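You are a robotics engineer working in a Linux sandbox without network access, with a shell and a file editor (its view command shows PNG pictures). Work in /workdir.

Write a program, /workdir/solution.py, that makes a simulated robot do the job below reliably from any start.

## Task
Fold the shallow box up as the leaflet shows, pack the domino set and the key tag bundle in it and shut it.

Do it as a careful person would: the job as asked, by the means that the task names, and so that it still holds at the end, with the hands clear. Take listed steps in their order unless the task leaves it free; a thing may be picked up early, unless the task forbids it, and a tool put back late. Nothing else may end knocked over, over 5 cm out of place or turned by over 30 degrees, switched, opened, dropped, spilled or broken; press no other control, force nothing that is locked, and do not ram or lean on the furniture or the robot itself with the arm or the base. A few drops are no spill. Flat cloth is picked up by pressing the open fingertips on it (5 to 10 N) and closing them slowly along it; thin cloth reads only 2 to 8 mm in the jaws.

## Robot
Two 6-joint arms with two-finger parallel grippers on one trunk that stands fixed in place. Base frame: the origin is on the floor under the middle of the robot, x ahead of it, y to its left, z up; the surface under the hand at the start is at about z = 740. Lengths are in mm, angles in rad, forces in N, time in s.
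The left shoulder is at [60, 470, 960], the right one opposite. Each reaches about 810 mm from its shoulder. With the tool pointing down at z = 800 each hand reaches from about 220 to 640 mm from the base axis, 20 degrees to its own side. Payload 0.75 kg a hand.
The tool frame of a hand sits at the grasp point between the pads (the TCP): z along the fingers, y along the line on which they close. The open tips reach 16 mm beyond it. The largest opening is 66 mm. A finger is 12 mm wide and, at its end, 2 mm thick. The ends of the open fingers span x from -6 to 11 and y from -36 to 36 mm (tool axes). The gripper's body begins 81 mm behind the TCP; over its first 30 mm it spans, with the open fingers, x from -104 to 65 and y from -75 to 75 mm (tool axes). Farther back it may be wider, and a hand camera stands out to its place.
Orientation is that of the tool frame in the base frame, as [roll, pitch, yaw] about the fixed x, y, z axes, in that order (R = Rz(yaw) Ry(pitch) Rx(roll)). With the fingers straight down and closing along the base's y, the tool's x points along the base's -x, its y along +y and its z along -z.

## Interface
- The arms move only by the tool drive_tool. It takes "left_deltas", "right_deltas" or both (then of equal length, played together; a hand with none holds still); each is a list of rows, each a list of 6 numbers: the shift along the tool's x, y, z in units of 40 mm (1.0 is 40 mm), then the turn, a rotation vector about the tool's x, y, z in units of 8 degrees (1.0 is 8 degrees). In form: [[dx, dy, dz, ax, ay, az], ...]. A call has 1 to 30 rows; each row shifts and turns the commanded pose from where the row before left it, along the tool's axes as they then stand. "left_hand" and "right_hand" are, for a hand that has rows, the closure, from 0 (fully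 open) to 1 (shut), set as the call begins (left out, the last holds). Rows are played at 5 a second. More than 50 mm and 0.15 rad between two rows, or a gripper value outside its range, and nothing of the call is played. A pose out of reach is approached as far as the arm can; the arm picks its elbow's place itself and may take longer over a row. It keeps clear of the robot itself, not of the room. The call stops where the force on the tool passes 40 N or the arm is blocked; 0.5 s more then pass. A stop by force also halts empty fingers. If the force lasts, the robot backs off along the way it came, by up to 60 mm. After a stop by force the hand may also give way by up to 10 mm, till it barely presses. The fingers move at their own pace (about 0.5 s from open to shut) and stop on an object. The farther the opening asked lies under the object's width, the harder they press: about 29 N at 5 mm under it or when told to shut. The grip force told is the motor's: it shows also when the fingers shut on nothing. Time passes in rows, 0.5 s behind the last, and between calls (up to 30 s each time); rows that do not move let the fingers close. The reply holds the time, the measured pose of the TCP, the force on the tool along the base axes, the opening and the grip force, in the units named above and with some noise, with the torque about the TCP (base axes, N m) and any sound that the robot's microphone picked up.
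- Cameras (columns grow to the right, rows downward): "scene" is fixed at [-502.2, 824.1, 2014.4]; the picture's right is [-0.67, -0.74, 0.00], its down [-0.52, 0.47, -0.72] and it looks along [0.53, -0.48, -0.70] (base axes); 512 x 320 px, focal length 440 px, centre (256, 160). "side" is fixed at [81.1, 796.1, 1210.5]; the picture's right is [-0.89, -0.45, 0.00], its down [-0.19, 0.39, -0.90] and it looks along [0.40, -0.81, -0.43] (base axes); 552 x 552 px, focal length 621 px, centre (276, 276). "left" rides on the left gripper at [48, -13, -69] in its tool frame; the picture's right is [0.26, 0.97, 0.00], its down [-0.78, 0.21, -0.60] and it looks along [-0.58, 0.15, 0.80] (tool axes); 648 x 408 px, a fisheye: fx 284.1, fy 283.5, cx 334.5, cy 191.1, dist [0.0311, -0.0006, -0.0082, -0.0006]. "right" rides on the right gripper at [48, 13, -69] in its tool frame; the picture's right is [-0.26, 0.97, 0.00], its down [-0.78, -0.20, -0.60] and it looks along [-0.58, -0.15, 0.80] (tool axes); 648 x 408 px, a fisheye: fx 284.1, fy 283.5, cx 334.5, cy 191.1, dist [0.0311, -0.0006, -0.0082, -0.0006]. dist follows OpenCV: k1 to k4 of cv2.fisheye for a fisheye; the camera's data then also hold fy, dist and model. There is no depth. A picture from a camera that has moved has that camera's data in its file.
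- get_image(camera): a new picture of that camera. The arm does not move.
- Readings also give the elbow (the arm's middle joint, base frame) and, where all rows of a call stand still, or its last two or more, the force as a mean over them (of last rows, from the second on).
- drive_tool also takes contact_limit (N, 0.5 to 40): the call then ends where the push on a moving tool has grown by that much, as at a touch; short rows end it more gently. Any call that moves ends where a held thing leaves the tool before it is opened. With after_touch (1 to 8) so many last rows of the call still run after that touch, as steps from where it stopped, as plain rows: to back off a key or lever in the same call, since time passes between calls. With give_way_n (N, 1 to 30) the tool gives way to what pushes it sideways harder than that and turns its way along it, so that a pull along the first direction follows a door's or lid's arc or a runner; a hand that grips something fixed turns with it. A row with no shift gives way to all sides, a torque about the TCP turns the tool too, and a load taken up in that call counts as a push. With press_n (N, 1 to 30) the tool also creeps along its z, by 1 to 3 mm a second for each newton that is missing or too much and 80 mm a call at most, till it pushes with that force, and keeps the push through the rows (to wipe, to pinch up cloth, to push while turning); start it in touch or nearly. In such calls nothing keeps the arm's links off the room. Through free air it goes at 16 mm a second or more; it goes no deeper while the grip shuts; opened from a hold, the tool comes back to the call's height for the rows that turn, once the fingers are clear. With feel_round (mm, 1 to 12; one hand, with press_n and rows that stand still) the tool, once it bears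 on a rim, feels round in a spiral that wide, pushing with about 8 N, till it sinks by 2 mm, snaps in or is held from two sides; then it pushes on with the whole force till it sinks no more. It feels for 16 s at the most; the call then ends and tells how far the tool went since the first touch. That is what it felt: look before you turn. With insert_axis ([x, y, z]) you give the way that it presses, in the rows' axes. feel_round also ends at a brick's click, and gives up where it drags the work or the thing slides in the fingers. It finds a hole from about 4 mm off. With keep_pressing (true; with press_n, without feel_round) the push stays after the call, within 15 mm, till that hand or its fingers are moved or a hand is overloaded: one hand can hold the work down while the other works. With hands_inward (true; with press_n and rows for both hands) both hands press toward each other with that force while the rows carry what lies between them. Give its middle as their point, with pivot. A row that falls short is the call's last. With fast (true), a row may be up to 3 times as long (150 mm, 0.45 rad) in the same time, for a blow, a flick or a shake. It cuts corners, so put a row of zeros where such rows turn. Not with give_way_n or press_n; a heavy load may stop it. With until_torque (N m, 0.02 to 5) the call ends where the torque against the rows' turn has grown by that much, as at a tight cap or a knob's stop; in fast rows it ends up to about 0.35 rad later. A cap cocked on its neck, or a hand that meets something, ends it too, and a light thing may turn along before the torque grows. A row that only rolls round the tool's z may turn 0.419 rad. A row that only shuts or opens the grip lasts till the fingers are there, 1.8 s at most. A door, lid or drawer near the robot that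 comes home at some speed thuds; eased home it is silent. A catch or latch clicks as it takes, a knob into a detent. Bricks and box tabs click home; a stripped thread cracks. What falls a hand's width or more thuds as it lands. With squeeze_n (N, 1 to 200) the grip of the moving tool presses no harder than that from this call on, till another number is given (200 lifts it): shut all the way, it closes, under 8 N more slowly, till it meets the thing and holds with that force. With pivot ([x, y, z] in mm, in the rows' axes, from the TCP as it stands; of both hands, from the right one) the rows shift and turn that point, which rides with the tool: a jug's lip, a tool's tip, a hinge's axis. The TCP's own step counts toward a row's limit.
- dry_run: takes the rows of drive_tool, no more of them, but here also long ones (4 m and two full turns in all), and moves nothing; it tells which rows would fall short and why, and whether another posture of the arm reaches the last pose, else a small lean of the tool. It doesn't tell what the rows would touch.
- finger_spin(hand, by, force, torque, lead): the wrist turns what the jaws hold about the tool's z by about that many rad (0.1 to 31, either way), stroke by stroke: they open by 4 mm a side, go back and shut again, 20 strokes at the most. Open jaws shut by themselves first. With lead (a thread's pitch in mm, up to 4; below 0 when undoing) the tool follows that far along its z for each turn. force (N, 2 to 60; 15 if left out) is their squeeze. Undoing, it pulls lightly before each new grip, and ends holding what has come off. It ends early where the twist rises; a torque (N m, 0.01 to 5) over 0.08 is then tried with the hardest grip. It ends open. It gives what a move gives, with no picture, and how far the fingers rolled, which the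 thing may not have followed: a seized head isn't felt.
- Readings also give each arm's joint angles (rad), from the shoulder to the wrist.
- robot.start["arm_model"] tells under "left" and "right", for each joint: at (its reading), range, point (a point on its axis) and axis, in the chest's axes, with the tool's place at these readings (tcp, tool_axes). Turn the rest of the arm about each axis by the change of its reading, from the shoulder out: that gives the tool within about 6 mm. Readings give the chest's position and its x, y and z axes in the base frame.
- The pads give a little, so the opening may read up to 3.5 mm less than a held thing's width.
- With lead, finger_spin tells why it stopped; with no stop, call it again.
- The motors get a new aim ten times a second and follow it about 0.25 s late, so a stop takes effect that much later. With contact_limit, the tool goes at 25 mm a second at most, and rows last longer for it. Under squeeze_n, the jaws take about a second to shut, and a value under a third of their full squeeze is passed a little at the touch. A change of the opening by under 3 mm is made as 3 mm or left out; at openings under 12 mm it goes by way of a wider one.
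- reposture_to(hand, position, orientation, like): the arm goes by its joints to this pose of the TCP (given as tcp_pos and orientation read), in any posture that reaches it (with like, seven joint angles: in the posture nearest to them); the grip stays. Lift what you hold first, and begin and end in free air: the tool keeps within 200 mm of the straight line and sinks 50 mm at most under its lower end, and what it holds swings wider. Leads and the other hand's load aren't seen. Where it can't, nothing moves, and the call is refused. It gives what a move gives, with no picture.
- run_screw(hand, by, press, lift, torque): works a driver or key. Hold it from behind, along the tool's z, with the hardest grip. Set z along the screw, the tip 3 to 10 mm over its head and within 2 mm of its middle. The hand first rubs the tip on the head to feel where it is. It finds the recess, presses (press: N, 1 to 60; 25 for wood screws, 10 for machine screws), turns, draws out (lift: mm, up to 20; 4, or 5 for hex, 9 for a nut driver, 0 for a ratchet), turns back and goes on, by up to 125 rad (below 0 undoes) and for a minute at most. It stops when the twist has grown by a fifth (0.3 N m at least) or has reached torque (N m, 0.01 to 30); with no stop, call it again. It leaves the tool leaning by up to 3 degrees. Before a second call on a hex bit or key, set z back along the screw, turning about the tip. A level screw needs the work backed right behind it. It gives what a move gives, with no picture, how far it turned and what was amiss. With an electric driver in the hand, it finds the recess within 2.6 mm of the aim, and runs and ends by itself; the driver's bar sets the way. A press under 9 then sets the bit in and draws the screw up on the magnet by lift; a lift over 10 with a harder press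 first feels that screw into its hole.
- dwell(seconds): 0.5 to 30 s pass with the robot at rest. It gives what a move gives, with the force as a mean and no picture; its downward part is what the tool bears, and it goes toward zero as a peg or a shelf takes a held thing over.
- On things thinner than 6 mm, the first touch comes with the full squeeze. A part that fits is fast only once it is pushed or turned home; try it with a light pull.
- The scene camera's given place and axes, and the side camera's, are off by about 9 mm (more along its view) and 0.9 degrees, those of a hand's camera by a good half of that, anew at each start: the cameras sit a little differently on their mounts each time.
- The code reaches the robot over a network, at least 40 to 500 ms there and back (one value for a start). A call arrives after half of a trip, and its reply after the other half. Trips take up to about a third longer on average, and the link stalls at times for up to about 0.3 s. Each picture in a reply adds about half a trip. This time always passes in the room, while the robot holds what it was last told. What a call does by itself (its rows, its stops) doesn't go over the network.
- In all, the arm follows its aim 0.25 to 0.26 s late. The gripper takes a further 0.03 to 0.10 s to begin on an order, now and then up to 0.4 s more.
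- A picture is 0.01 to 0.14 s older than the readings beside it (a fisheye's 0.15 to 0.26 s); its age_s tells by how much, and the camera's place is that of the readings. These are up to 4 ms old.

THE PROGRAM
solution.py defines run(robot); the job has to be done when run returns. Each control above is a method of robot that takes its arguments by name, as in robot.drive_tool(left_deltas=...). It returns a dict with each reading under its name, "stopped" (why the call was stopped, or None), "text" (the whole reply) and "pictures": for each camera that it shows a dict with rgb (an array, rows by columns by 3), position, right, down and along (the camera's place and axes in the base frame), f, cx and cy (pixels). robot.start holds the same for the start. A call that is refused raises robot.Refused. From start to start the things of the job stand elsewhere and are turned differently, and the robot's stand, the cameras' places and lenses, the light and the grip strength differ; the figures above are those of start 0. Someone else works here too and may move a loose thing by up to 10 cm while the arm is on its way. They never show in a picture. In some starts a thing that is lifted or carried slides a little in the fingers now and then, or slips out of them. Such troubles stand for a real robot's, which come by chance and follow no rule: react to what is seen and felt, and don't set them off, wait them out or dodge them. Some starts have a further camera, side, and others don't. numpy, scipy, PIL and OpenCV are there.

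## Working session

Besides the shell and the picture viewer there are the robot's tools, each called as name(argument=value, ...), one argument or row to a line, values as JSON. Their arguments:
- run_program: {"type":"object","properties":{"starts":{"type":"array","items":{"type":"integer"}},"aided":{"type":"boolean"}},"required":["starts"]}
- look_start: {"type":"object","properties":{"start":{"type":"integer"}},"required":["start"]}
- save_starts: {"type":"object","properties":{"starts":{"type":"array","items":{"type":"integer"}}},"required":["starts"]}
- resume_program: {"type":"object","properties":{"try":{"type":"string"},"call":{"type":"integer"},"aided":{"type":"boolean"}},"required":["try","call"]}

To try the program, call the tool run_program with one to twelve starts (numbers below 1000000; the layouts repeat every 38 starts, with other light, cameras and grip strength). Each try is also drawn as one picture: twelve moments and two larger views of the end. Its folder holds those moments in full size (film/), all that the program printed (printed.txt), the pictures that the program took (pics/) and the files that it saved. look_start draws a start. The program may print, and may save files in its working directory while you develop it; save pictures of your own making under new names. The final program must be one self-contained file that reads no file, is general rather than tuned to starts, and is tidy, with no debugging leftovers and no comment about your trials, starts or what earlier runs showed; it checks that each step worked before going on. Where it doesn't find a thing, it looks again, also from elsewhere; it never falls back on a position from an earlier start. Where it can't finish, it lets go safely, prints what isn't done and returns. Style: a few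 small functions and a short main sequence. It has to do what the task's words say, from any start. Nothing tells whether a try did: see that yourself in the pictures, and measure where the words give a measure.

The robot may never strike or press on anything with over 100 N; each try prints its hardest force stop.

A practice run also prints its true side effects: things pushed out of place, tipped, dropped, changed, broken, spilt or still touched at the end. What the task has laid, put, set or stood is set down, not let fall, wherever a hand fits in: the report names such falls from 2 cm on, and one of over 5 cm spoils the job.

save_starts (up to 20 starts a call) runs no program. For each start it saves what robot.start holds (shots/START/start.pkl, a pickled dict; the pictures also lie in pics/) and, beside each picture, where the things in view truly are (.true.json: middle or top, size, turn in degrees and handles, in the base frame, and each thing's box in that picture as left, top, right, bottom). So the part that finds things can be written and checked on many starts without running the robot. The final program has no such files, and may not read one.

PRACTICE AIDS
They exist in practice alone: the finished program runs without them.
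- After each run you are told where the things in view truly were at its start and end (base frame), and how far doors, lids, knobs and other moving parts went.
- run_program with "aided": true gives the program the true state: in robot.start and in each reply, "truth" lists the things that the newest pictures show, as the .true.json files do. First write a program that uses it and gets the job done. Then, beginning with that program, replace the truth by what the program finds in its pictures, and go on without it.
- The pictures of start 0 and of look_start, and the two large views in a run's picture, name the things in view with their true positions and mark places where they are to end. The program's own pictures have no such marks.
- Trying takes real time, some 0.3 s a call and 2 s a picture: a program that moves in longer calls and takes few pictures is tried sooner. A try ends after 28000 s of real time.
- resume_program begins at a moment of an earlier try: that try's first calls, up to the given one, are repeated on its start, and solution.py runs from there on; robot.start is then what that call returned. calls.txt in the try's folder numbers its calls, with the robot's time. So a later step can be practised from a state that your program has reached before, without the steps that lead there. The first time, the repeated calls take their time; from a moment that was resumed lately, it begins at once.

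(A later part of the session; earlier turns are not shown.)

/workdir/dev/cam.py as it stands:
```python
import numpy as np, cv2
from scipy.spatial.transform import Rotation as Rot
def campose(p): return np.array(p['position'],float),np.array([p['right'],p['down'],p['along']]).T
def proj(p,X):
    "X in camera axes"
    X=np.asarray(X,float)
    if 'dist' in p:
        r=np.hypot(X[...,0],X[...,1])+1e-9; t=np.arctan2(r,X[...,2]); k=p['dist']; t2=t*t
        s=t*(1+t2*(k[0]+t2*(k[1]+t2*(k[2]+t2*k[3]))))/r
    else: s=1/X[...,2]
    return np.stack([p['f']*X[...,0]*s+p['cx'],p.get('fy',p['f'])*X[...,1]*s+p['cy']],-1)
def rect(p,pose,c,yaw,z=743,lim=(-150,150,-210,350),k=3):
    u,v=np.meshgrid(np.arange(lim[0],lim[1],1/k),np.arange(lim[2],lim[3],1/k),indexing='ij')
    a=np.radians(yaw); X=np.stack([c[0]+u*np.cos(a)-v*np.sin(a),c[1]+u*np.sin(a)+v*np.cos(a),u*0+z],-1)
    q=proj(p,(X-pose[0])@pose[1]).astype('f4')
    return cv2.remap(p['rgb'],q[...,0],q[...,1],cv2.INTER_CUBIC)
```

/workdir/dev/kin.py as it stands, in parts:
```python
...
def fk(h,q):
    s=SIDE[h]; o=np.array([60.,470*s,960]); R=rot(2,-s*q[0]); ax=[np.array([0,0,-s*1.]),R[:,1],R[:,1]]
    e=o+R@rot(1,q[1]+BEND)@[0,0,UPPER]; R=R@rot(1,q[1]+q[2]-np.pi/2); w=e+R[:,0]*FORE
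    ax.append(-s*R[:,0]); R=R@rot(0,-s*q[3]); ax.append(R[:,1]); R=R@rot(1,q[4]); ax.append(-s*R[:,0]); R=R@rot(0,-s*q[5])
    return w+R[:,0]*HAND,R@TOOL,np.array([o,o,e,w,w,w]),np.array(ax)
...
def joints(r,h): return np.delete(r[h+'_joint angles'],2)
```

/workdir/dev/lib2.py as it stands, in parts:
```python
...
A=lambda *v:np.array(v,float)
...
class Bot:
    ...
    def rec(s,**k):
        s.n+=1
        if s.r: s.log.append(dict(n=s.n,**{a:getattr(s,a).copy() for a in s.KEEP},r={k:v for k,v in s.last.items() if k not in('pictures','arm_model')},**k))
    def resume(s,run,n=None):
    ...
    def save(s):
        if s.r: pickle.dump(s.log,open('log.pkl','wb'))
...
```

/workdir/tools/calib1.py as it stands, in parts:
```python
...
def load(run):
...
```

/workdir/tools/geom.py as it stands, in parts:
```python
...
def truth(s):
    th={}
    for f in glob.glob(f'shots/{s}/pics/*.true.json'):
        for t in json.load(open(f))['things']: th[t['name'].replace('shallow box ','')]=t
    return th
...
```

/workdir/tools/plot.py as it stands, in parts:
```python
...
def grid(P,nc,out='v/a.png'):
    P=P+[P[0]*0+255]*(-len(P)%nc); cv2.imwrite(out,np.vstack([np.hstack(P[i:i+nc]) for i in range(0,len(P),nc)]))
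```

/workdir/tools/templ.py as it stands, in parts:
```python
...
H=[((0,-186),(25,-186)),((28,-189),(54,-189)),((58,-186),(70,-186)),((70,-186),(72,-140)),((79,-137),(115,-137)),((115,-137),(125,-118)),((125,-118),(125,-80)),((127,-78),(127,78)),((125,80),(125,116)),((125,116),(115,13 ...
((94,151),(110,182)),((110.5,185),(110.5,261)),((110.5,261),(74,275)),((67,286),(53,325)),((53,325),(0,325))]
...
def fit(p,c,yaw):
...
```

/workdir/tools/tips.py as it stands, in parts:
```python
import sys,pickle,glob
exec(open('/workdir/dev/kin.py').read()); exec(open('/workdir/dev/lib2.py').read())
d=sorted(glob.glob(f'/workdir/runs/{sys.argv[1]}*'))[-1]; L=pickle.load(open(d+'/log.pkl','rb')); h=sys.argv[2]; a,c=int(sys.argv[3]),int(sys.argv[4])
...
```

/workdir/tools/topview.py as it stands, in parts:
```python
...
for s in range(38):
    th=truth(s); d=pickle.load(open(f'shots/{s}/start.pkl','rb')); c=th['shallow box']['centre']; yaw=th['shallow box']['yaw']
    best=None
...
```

View /workdir/v/a.png

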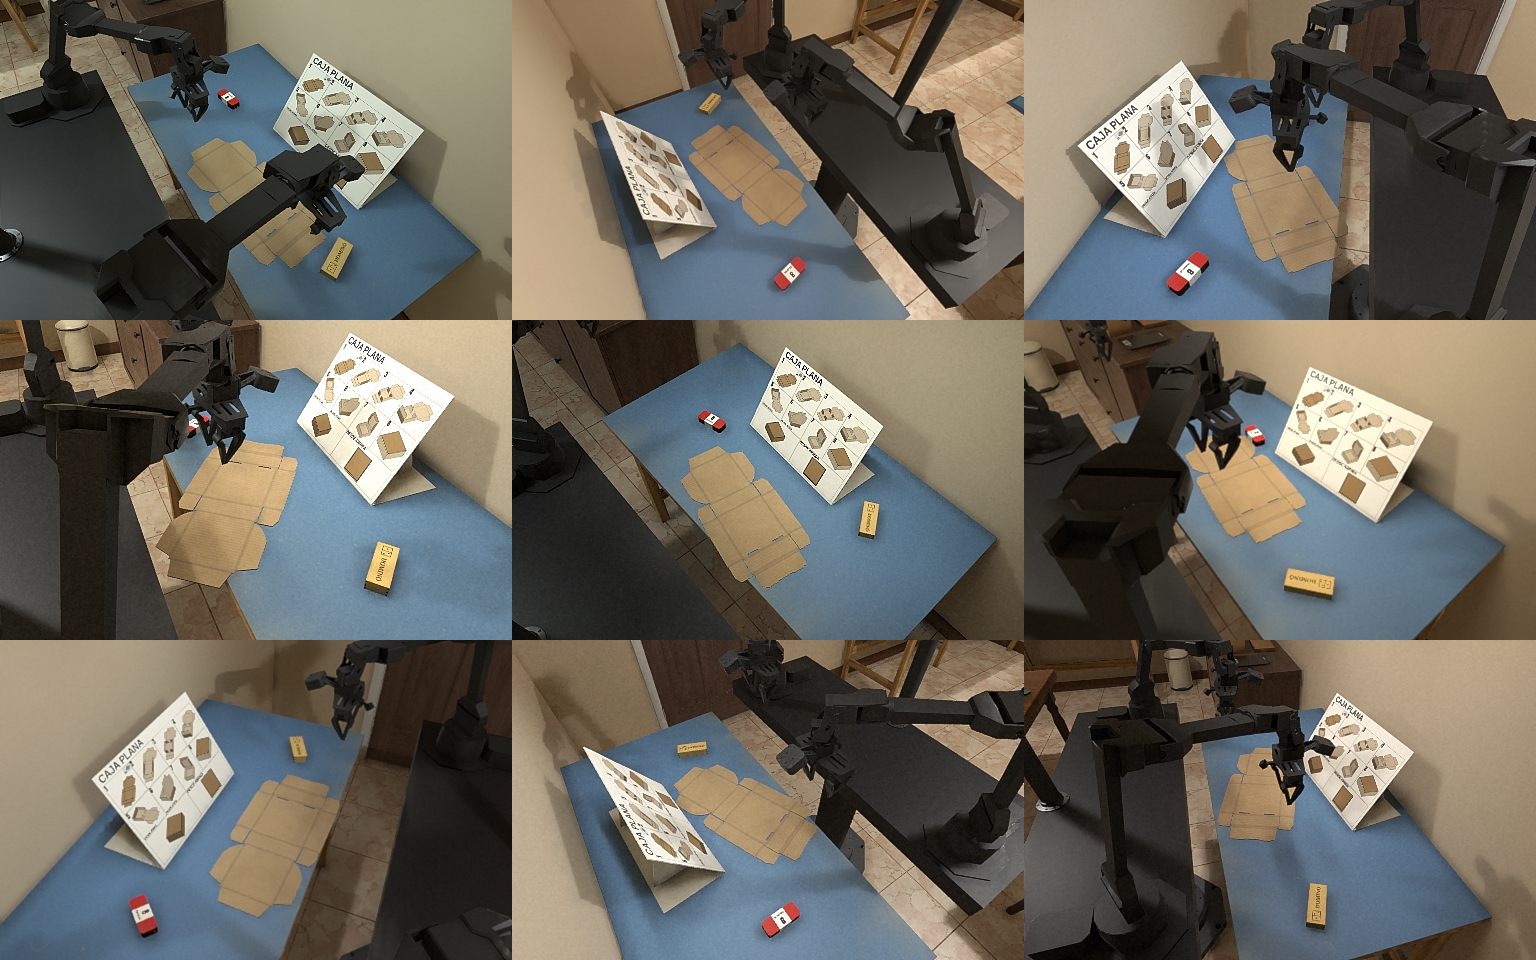

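```bash
cd /workdir; cat tools/geom.py | head -12; python - <<'E'
import pickle,numpy as np,sys,json
sys.path.insert(0,'tools'); from geom import truth
exec(open('dev/kin.py').read())
np.set_printoptions(suppress=True,linewidth=200)
for s in range(38):
    d=pickle.load(open(f'shots/{s}/start.pkl','rb')); t=truth(s); I=lambda v:str(np.round(v).astype(int).tolist()).replace(' ','')
    g=lambda n:(I(t[n]['centre'][:2])+str(round(t[n]['yaw']))) if n in t else '-'
    p=d['pictures']['left']
    print(s,g('shallow box'),t['shallow box']['centre'][2],'D',g('domino set'),'K',g('key tag bundle'),'L',g('leaflet'),I(d['left_tcp_pos']),I(d['right_tcp_pos']),round(np.abs(fk('left',joints(d,'left'))[0]-d['left_tcp_pos']).max(),1),p['rgb'].shape[:2],round(p['f']))
print({n:t[n].get('size') for n in ('domino set','key tag bundle','leaflet','shallow box') if n in t}); print(list(d.keys()))
E
```

```text
import json,glob,pickle,numpy as np,collections
def truth(s):
    th={}
    for f in glob.glob(f'shots/{s}/pics/*.true.json'):
        for t in json.load(open(f))['things']: th[t['name'].replace('shallow box ','')]=t
    return th
if __name__=='__main__':
  acc=collections.defaultdict(list)
  for s in range(38):
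    th=truth(s); c=np.array(th['shallow box']['centre'])
    if 'lid' not in th or 'inner wall' not in th: continue
    v=np.array(th['lid']['centre'])-th['inner wall']['centre']; v/=np.linalg.norm(v); u=np.array([v[1],-v[0],0]); M=np.array([u,v,[0,0,1]])
0 [425,19]-1 741.0 D [440,-317]-164 K [505,373]163 L - [328,133,1057] [340,-89,992] 0.5 (408, 648) 284
1 [442,-202]9 741.0 D [521,-442]25 K [576,280]99 L - [349,46,990] [422,-378,988] 0.3 (408, 648) 284
2 [380,-26]-8 741.0 D [491,-379]122 K [554,394]36 L - [330,124,1049] [270,-103,1061] 0.5 (408, 648) 284
3 [431,-98]-1 741.0 D [525,-395]-78 K [453,314]-81 L - [348,55,1000] [423,-301,1007] 0.7 (408, 648) 284
4 [449,-52]30 741.0 D [594,-366]17 K [475,363]-111 L - [379,174,979] [328,-128,1016] 0.6 (408, 648) 284
5 [452,-153]15 741.0 D [411,-473]-146 K [492,309]12 L - [288,12,1056] [409,-286,1014] 0.7 (408, 648) 284
6 [488,-3]8 741.0 D [556,-305]-32 K [474,393]135 L - [325,139,1010] [339,-94,983] 0.6 (408, 648) 284
7 [368,-83]-13 741.0 D [639,-301]-30 K [349,271]25 L - [274,89,1059] [346,-235,1046] 0.5 (408, 648) 284
8 [400,-129]21 741.0 D [395,-466]86 K [574,262]-58 L - [350,41,976] [396,-350,1067] 0.6 (408, 648) 284
9 [395,96]-148 741.0 D [441,-310]-174 K [579,340]68 L - [367,198,1027] [346,-64,1004] 0.7 (408, 648) 284
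10 [455,-137]3 741.0 D [467,-433]-119 K [423,266]46 L - [350,38,986] [404,-320,993] 1.2 (408, 648) 284
11 [467,-125]13 741.0 D [363,-465]-169 K [425,380]124 L - [339,100,1027] [428,-249,975] 0.8 (408, 648) 284
12 [455,91]139 741.0 D [597,-294]-140 K [428,387]-150 L - [409,280,983] [345,-70,978] 0.9 (408, 648) 284
13 [425,-68]-10 741.0 D [697,-288]-147 K [586,337]-77 L - [417,766,983] [311,-733,1055] 0.5 (408, 648) 284
14 [438,-26]-21 741.0 D [394,-369]-66 K [452,333]-66 L - [341,89,1044] [313,-163,1065] 0.4 (408, 648) 284
15 [434,-73]18 741.0 D [462,-355]-48 K [643,391]178 L - [324,142,1064] [323,-142,1006] 0.2 (408, 648) 284
16 [497,-24]9 741.0 D [695,-352]124 K [613,325]-62 L - [374,185,997] [317,-725,990] 0.3 (408, 648) 284
17 [479,-3]-8 741.0 D [410,-356]129 K [647,209]-100 L - [342,696,970] [311,-168,1071] 0.8 (408, 648) 284
18 [456,-136]1 741.0 D [472,-547]40 K [517,247]-155 L - [286,37,1040] [425,-329,1069] 0.7 (408, 648) 284
19 [397,-6]35 741.0 D [513,-436]157 K [389,398]42 L - [330,125,996] [327,-132,1020] 0.5 (408, 648) 284
20 [423,-129]-9 741.0 D [558,-440]136 K [569,273]-5 L - [287,33,1059] [344,-237,1063] 1.0 (408, 648) 284
21 [443,13]9 741.0 D [374,-394]-116 K [349,374]-145 L - [319,152,1050] [372,-189,1027] 0.5 (408, 648) 284
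22 [478,-72]-2 741.0 D [548,-389]117 K [688,360]140 L - [343,695,984] [373,-187,1017] 0.9 (408, 648) 284
23 [399,-88]-22 741.0 D [379,-402]-98 K [550,273]62 L - [338,102,1006] [340,-243,1043] 0.8 (408, 648) 284
24 [455,21]159 741.0 D [456,-409]-28 K [374,296]52 L [749,-159]-94 [277,82,1071] [429,-254,998] 0.2 (408, 648) 284
25 [457,-78]11 741.0 D [470,-413]-141 K [454,333]153 L - [274,92,1074] [345,-235,1034] 0.7 (408, 648) 284
26 [453,-17]-10 741.0 D [444,-399]100 K [577,327]-4 L - [334,113,1027] [266,-112,1069] 0.6 (408, 648) 284
27 [467,-60]20 741.0 D [580,-374]11 K [419,309]116 L - [271,101,1060] [317,-156,1030] 0.1 (408, 648) 284
28 [482,-73]1 741.0 D [368,-402]163 K [571,428]-7 L - [336,106,1047] [349,-230,1055] 1.1 (408, 648) 284
29 [447,23]-157 741.0 D [490,-380]158 K [575,338]1 L - [370,194,1019] [312,-164,1052] 0.5 (408, 648) 284
30 [379,109]14 741.0 D [459,-354]-67 K [595,472]115 L - [401,290,1074] [339,-94,976] 0.6 (408, 648) 284
31 [502,1]10 741.0 D [403,-375]-81 K [520,390]79 L - [323,144,1049] [334,-113,1020] 0.8 (408, 648) 284
32 [488,-137]27 741.0 D [416,-389]-158 K [479,264]-5 L - [402,108,965] [445,-385,1031] 0.7 (408, 648) 284
33 [420,-45]-20 741.0 D [469,-489]66 K [629,256]-87 L - [347,56,1023] [441,-289,975] 0.6 (408, 648) 284
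34 [501,81]150 741.0 D [611,-311]-109 K [525,450]114 L - [433,316,999] [342,-81,982] 0.5 (408, 648) 284
35 [420,-141]30 741.0 D [504,-409]-144 K [379,308]120 L - [350,37,1011] [454,-366,983] 0.5 (408, 648) 284
36 [439,48]-11 741.0 D [512,-321]176 K [430,431]-64 L - [317,156,1073] [337,-102,1000] 0.5 (408, 648) 284
37 [476,-74]16 741.0 D [609,-389]-34 K [493,322]127 L - [346,68,1021] [313,-162,1034] 0.5 (408, 648) 284
{'domino set': [110.0, 45.0, 26.0], 'key tag bundle': [100.0, 40.0, 25.0], 'shallow box': [153.0, 163.0, 3.0]}
['stopped', 'text', 't', 'left_tcp_pos', 'left_orientation', 'left_force', 'left_ft_torque', 'left_width', 'left_grip_force', 'left_joint angles', 'left_elbow', 'right_tcp_pos', 'right_orientation', 'right_force', 'right_ft_torque', 'right_width', 'right_grip_force', 'right_joint angles', 'right_elbow', 'chest position', 'chest axes', 'pictures', 'arm_model']
```

```bash
cd /workdir; python - <<'E'
import pickle,numpy as np
from PIL import Image
im=Image.new('RGB',(1620,1020))
for i,(s,c) in enumerate([(1,'left'),(5,'right'),(9,'left'),(12,'right'),(13,'left'),(18,'right'),(22,'right'),(29,'left'),(33,'left')]):
    d=pickle.load(open(f'shots/{s}/start.pkl','rb')); im.paste(Image.fromarray(d['pictures'][c]['rgb']).resize((540,340),Image.LANCZOS),(540*(i%3),340*(i//3)))
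im.save('v/a.png')
E
```

```text
(no output)
```

View /workdir/v/a.png

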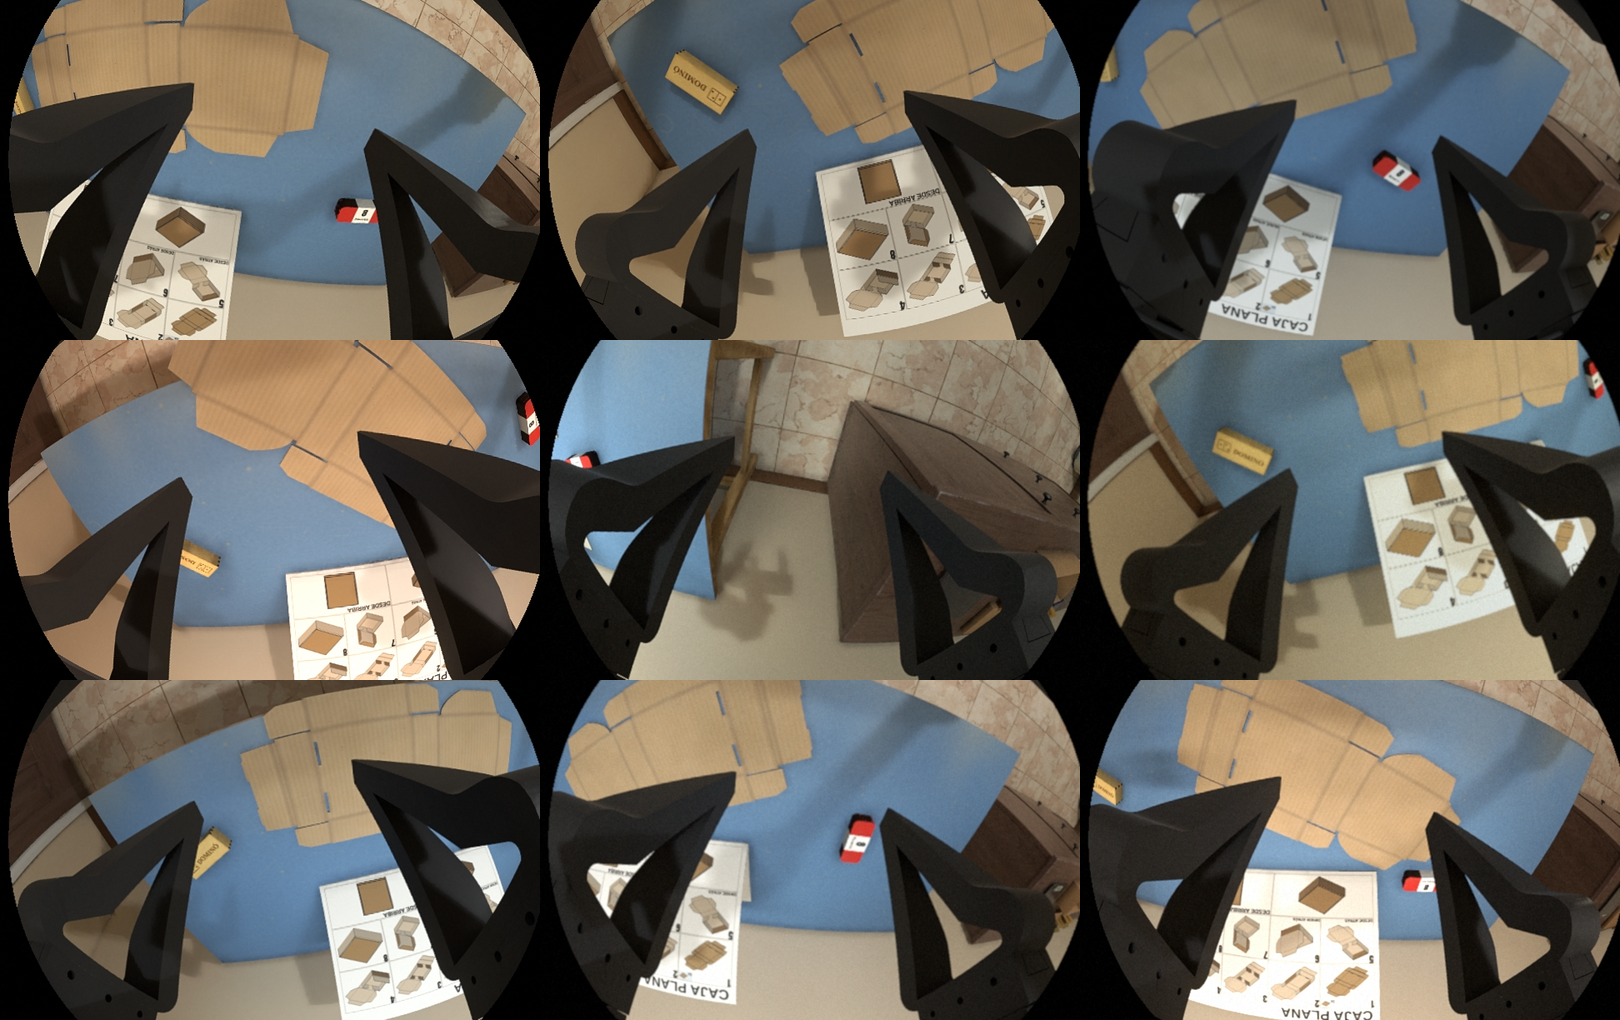

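```bash
cd /workdir; cat > tools/extent.py <<'E'
import sys; sys.path.insert(0,'tools')
from templ import *
ims=[];k=.2
for s in range(38):
    th=truth(s); d=pickle.load(open(f'shots/{s}/start.pkl','rb')); c=th['shallow box']['centre']; yaw=th['shallow box']['yaw']; A=[]
    for cam in ('side','scene'):
        r=fit(d['pictures'][cam],c,yaw)
        if r and r[2]>120: A.append(rect(d['pictures'][cam],r[1],(0,0),0,z=740,lim=(200,950,-800,800),k=k)[::-1,::-1])
    if not A: A=[rect(d['pictures']['scene'],campose(d['pictures']['scene']),(0,0),0,z=740,lim=(200,950,-800,800),k=k)[::-1,::-1]]
    a=A[-1].copy()
    for b in A: m=(b[...,2]>b[...,0]*1.2)&(b[...,2]>60); a[m]=b[m]
    for x in (300,615): cv2.line(a,(0,int((950-x)*k)),(400,int((950-x)*k)),(255,255,0),1)
    for y in (-550,550): cv2.line(a,(int((800-y)*k),0),(int((800-y)*k),400),(255,0,0),1)
    cv2.putText(a,str(s),(2,12),0,.45,(255,255,255),1); ims.append(a)
ims+=[ims[0]*0]*2
cv2.imwrite('v/a.png',np.vstack([np.hstack(ims[i:i+5]) for i in range(0,40,5)])[...,::-1])
E
python tools/extent.py
```

```text
(no output)
```

View /workdir/v/a.png

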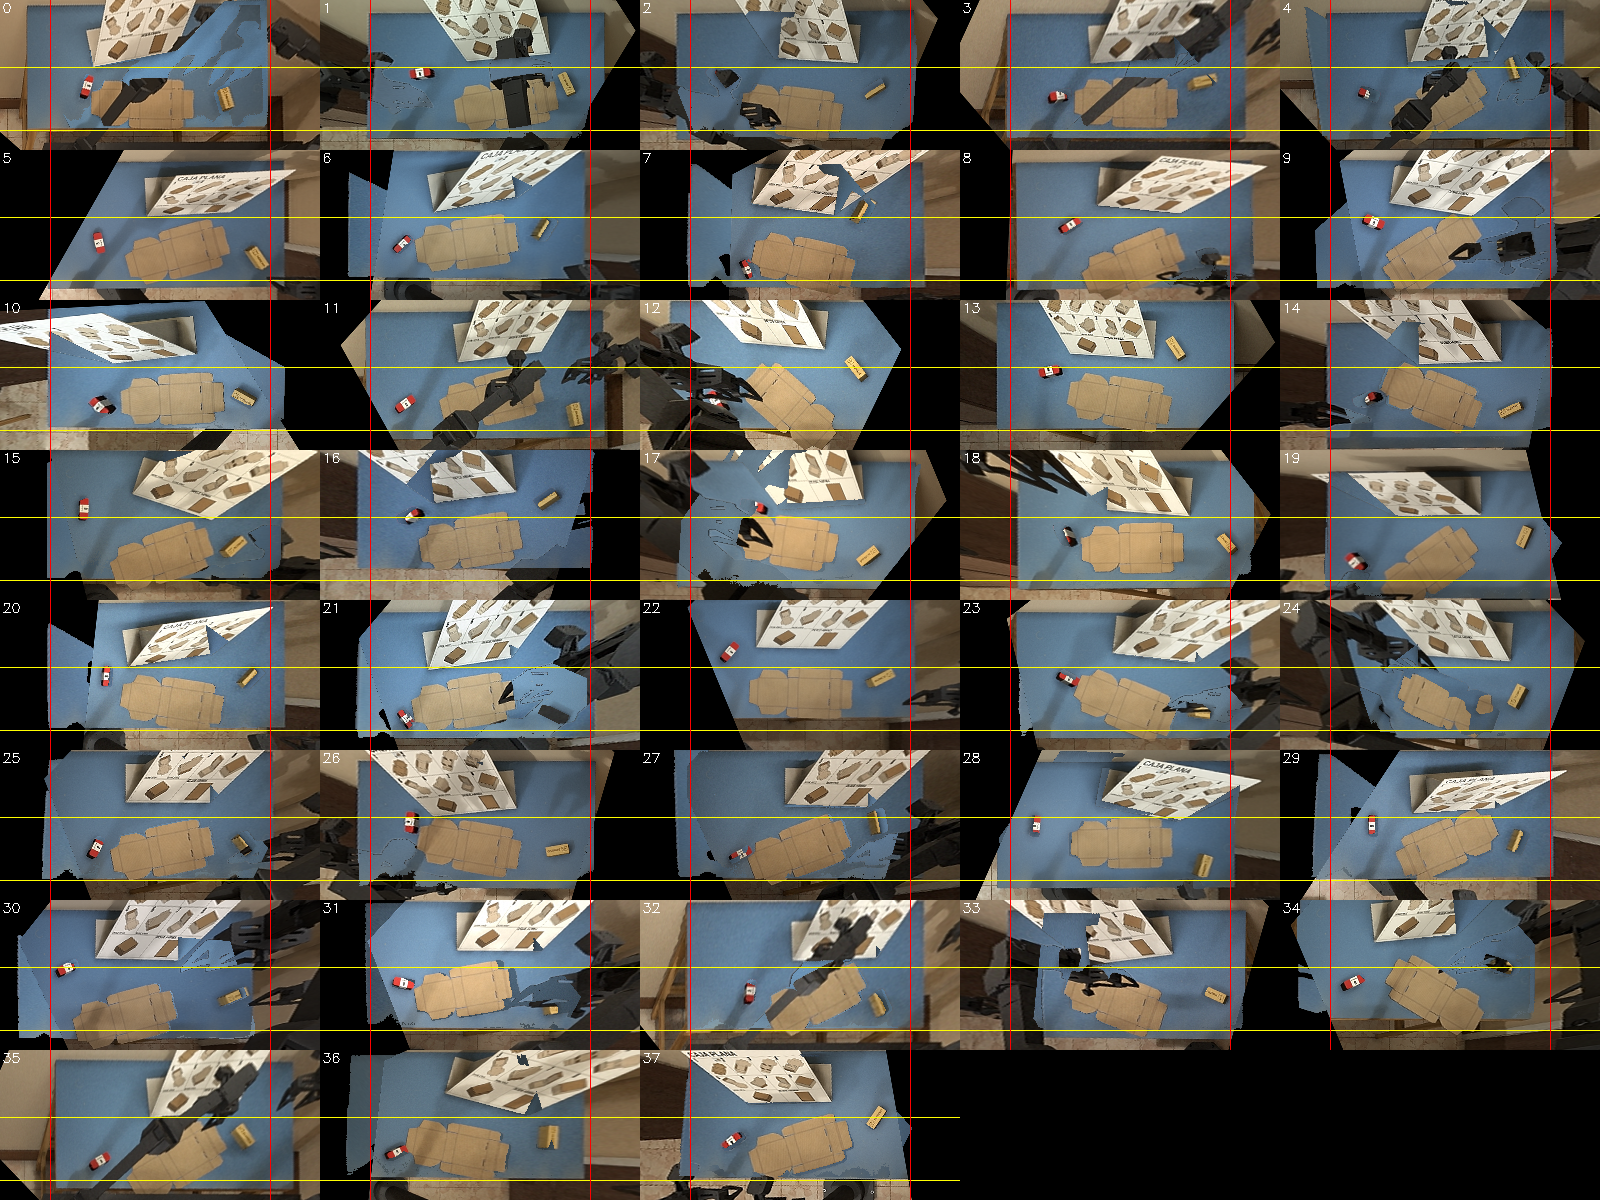

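```bash
cd /workdir
cat > tools/colour.py <<'E'
import sys; sys.path.insert(0,'tools')
from templ import *
import matplotlib; matplotlib.use('Agg'); import matplotlib.pyplot as plt
fig,ax=plt.subplots(2,4,figsize=(16,8)); ax=ax.ravel(); T=[]; H=np.zeros((120,120))
for s in range(38):
    d=pickle.load(open(f'shots/{s}/start.pkl','rb')); th=truth(s)
    for h in('left','right'):
        p=d['pictures'][h]; im=cv2.GaussianBlur(p['rgb'],(0,0),1).astype('f4')+4; L=np.log(im); c=np.dstack([L[...,0]-L[...,1],L[...,1]-L[...,2]])
        blue=(L[...,2]-L[...,0]>.25)&(im.max(2)>70)
        if blue.sum()<5000: continue
        t=np.median(c[blue],0); v=np.median(im[blue],0); pos,R=campose(p); q=proj(p,(np.array(th['shallow box']['centre'])-pos)@R).astype(int)
        k=c[q[1],q[0]]-t if 0<q[0]<648 and 0<q[1]<408 and im[q[1],q[0]].max()>70 else [np.nan]*2
        tip=np.percentile(im[300:390,20:630].max(2)[im[300:390,20:630].max(2)<75],[50,95])
        T.append([*t,*k,*v,*tip]); m=im.max(2)>.55*v.max(); H+=np.histogram2d(*(c[m]-t).T,120,[[-.5,2.5],[-.5,2.5]])[0]
T=np.array(T); np.set_printoptions(suppress=True,precision=2); print(np.nanpercentile(T,[0,5,50,95,100],axis=0))
fig,ax=plt.subplots(figsize=(8,7)); ax.imshow(np.log(H.T+1),origin='lower',extent=[-.5,2.5,-.5,2.5],cmap='turbo'); ax.set_xlabel('R/G'); ax.set_ylabel('G/B'); ax.grid(); fig.savefig('v/a.png',dpi=80)
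E
python tools/colour.py
```

```text
Traceback (most recent call last):
  File "/workdir/tools/colour.py", line 3, in <module>
    import matplotlib; matplotlib.use('Agg'); import matplotlib.pyplot as plt
    ^^^^^^^^^^^^^^^^^
ModuleNotFoundError: No module named 'matplotlib'
```

View /workdir/v/a.png

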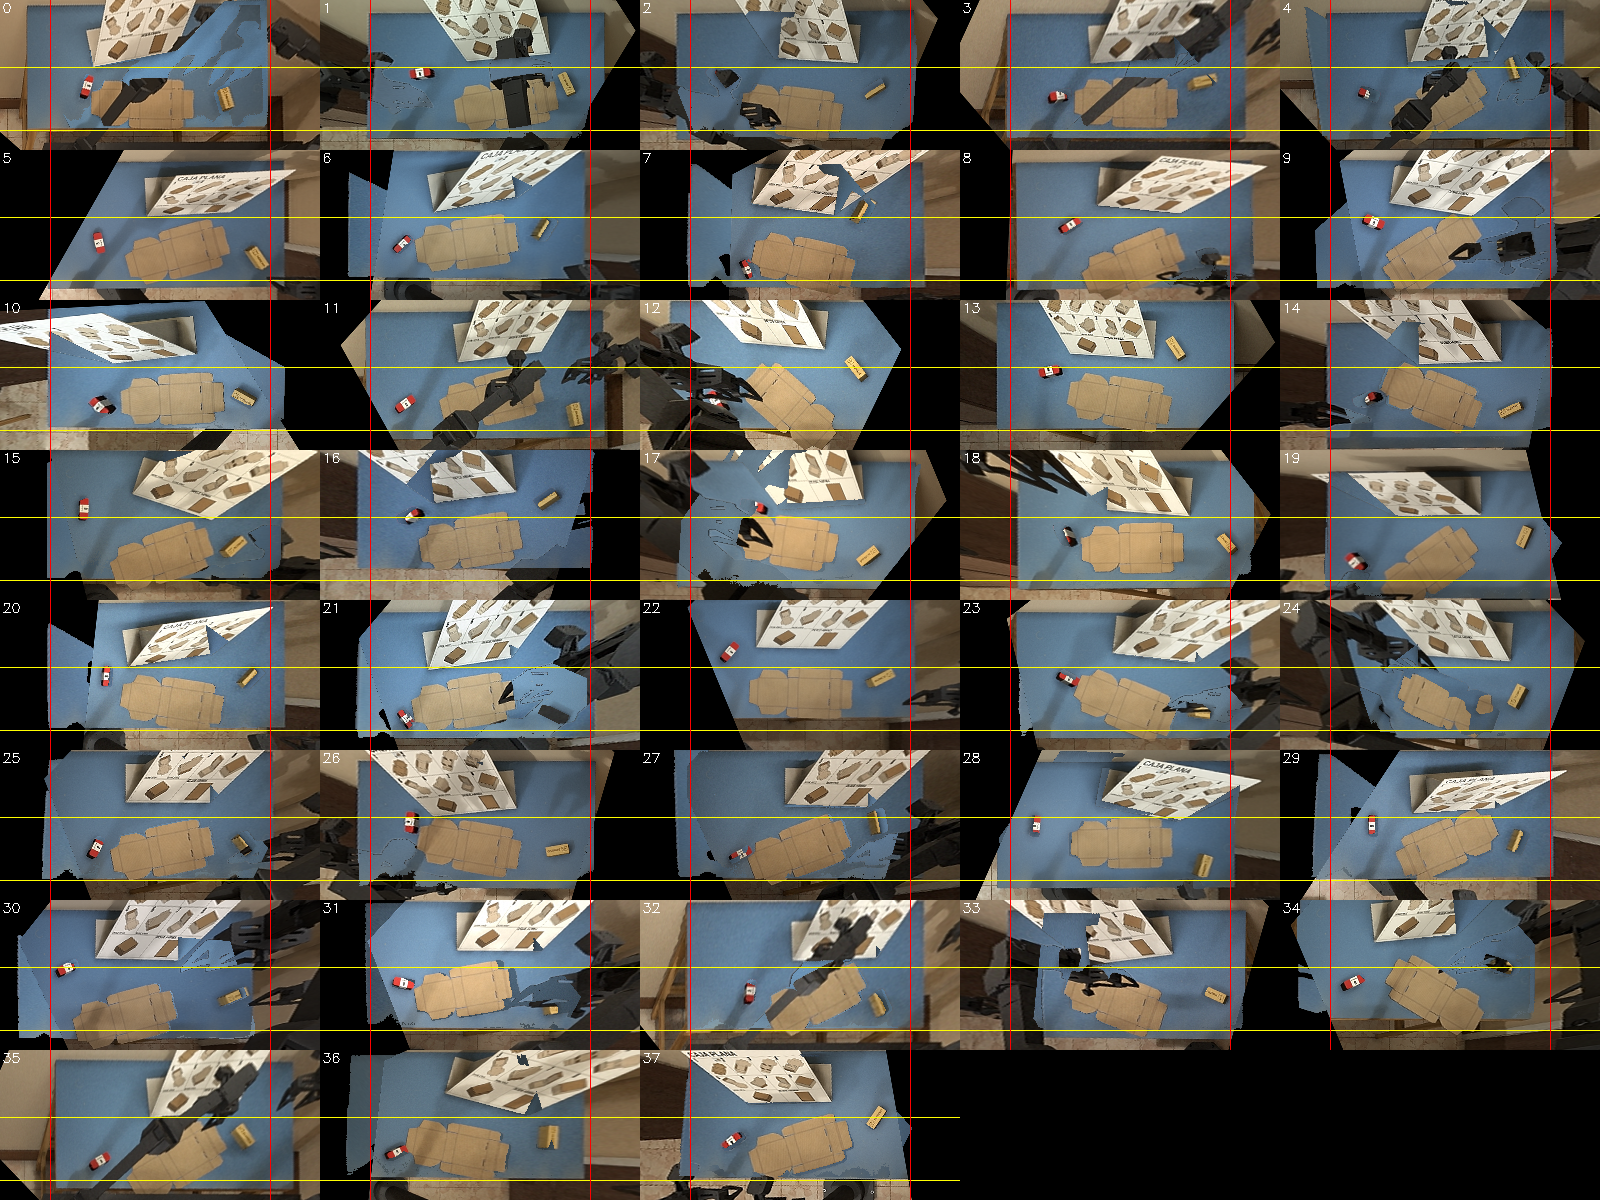

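```bash
cd /workdir; cat > tools/colour.py <<'E'
import sys; sys.path.insert(0,'tools')
from templ import *
T={k:[] for k in('table','card','dom','red','fing','tabV','shadow')}
for s in range(38):
    d=pickle.load(open(f'shots/{s}/start.pkl','rb')); th=truth(s)
    for h in('left','right'):
        p=d['pictures'][h]; im=cv2.GaussianBlur(p['rgb'],(0,0),1).astype('f4')+4; L=np.log(im); c=np.dstack([L[...,0]-L[...,1],L[...,1]-L[...,2],np.log(im.max(2))])
        blue=(L[...,2]-L[...,0]>.25)&(im.max(2)>70)
        if blue.sum()<8000: continue
        t=np.median(c[blue],0); T['table'].append(t); T['tabV'].append(np.median(im[blue],0)); T['shadow'].append(np.percentile(c[blue]-t,3,axis=0)); pos,R=campose(p)
        for k,n,rr in(('card','shallow box',12),('dom','domino set',30),('red','key tag bundle',30)):
            if n not in th: continue
            q=proj(p,(np.array(th[n]['centre'])-pos)@R).astype(int)
            if not(40<q[0]<610 and 30<q[1]<380): continue
            w=(c[q[1]-rr:q[1]+rr,q[0]-rr:q[0]+rr]-t).reshape(-1,3); m=(w[:,0]+w[:,1]>.8)&(w[:,2]>-.5)
            if k=='red': m&=w[:,0]>1
            if m.sum()>150: T[k].append(np.median(w[m],0))
        f=c[150:400,30:620].reshape(-1,3)-t; f=f[(f[:,2]<-.6)&(f[:,2]>-2.6)]; T['fing'].append([*np.median(f,0)[:2],np.percentile(f[:,2],90)])
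np.set_printoptions(suppress=True,precision=2)
for k,v in T.items(): print(k,len(v),*np.percentile(v,[0,10,50,90,100],axis=0))
E
python tools/colour.py
```

```text
table 75 [-0.3  -0.23  4.73] [-0.27 -0.19  4.8 ] [-0.24 -0.16  4.98] [-0.2  -0.14  5.19] [-0.16 -0.11  5.3 ]
card 55 [0.38 0.43 0.07] [0.39 0.45 0.18] [0.4  0.47 0.25] [0.41 0.49 0.36] [0.42 0.5  0.43]
dom 44 [ 0.34  0.6  -0.06] [0.39 0.62 0.15] [0.41 0.66 0.29] [0.42 0.68 0.39] [0.43 0.7  0.44]
red 29 [1.24 0.29 0.05] [1.31 0.31 0.13] [1.39 0.34 0.26] [1.45 0.36 0.35] [1.48 0.38 0.44]
fing 75 [ 0.26  0.24 -1.26] [ 0.29  0.26 -1.15] [ 0.31  0.29 -1.01] [ 0.33  0.33 -0.85] [ 0.35  0.36 -0.76]
tabV 75 [ 76.  94. 113.] [ 83. 105. 122.] [101. 128. 146.] [124.2 152.2 179.8] [140. 172. 201.]
shadow 75 [-0.08 -0.05 -0.42] [-0.05 -0.04 -0.36] [-0.03 -0.02 -0.28] [-0.02 -0.02 -0.22] [-0.01 -0.01 -0.2 ]
```

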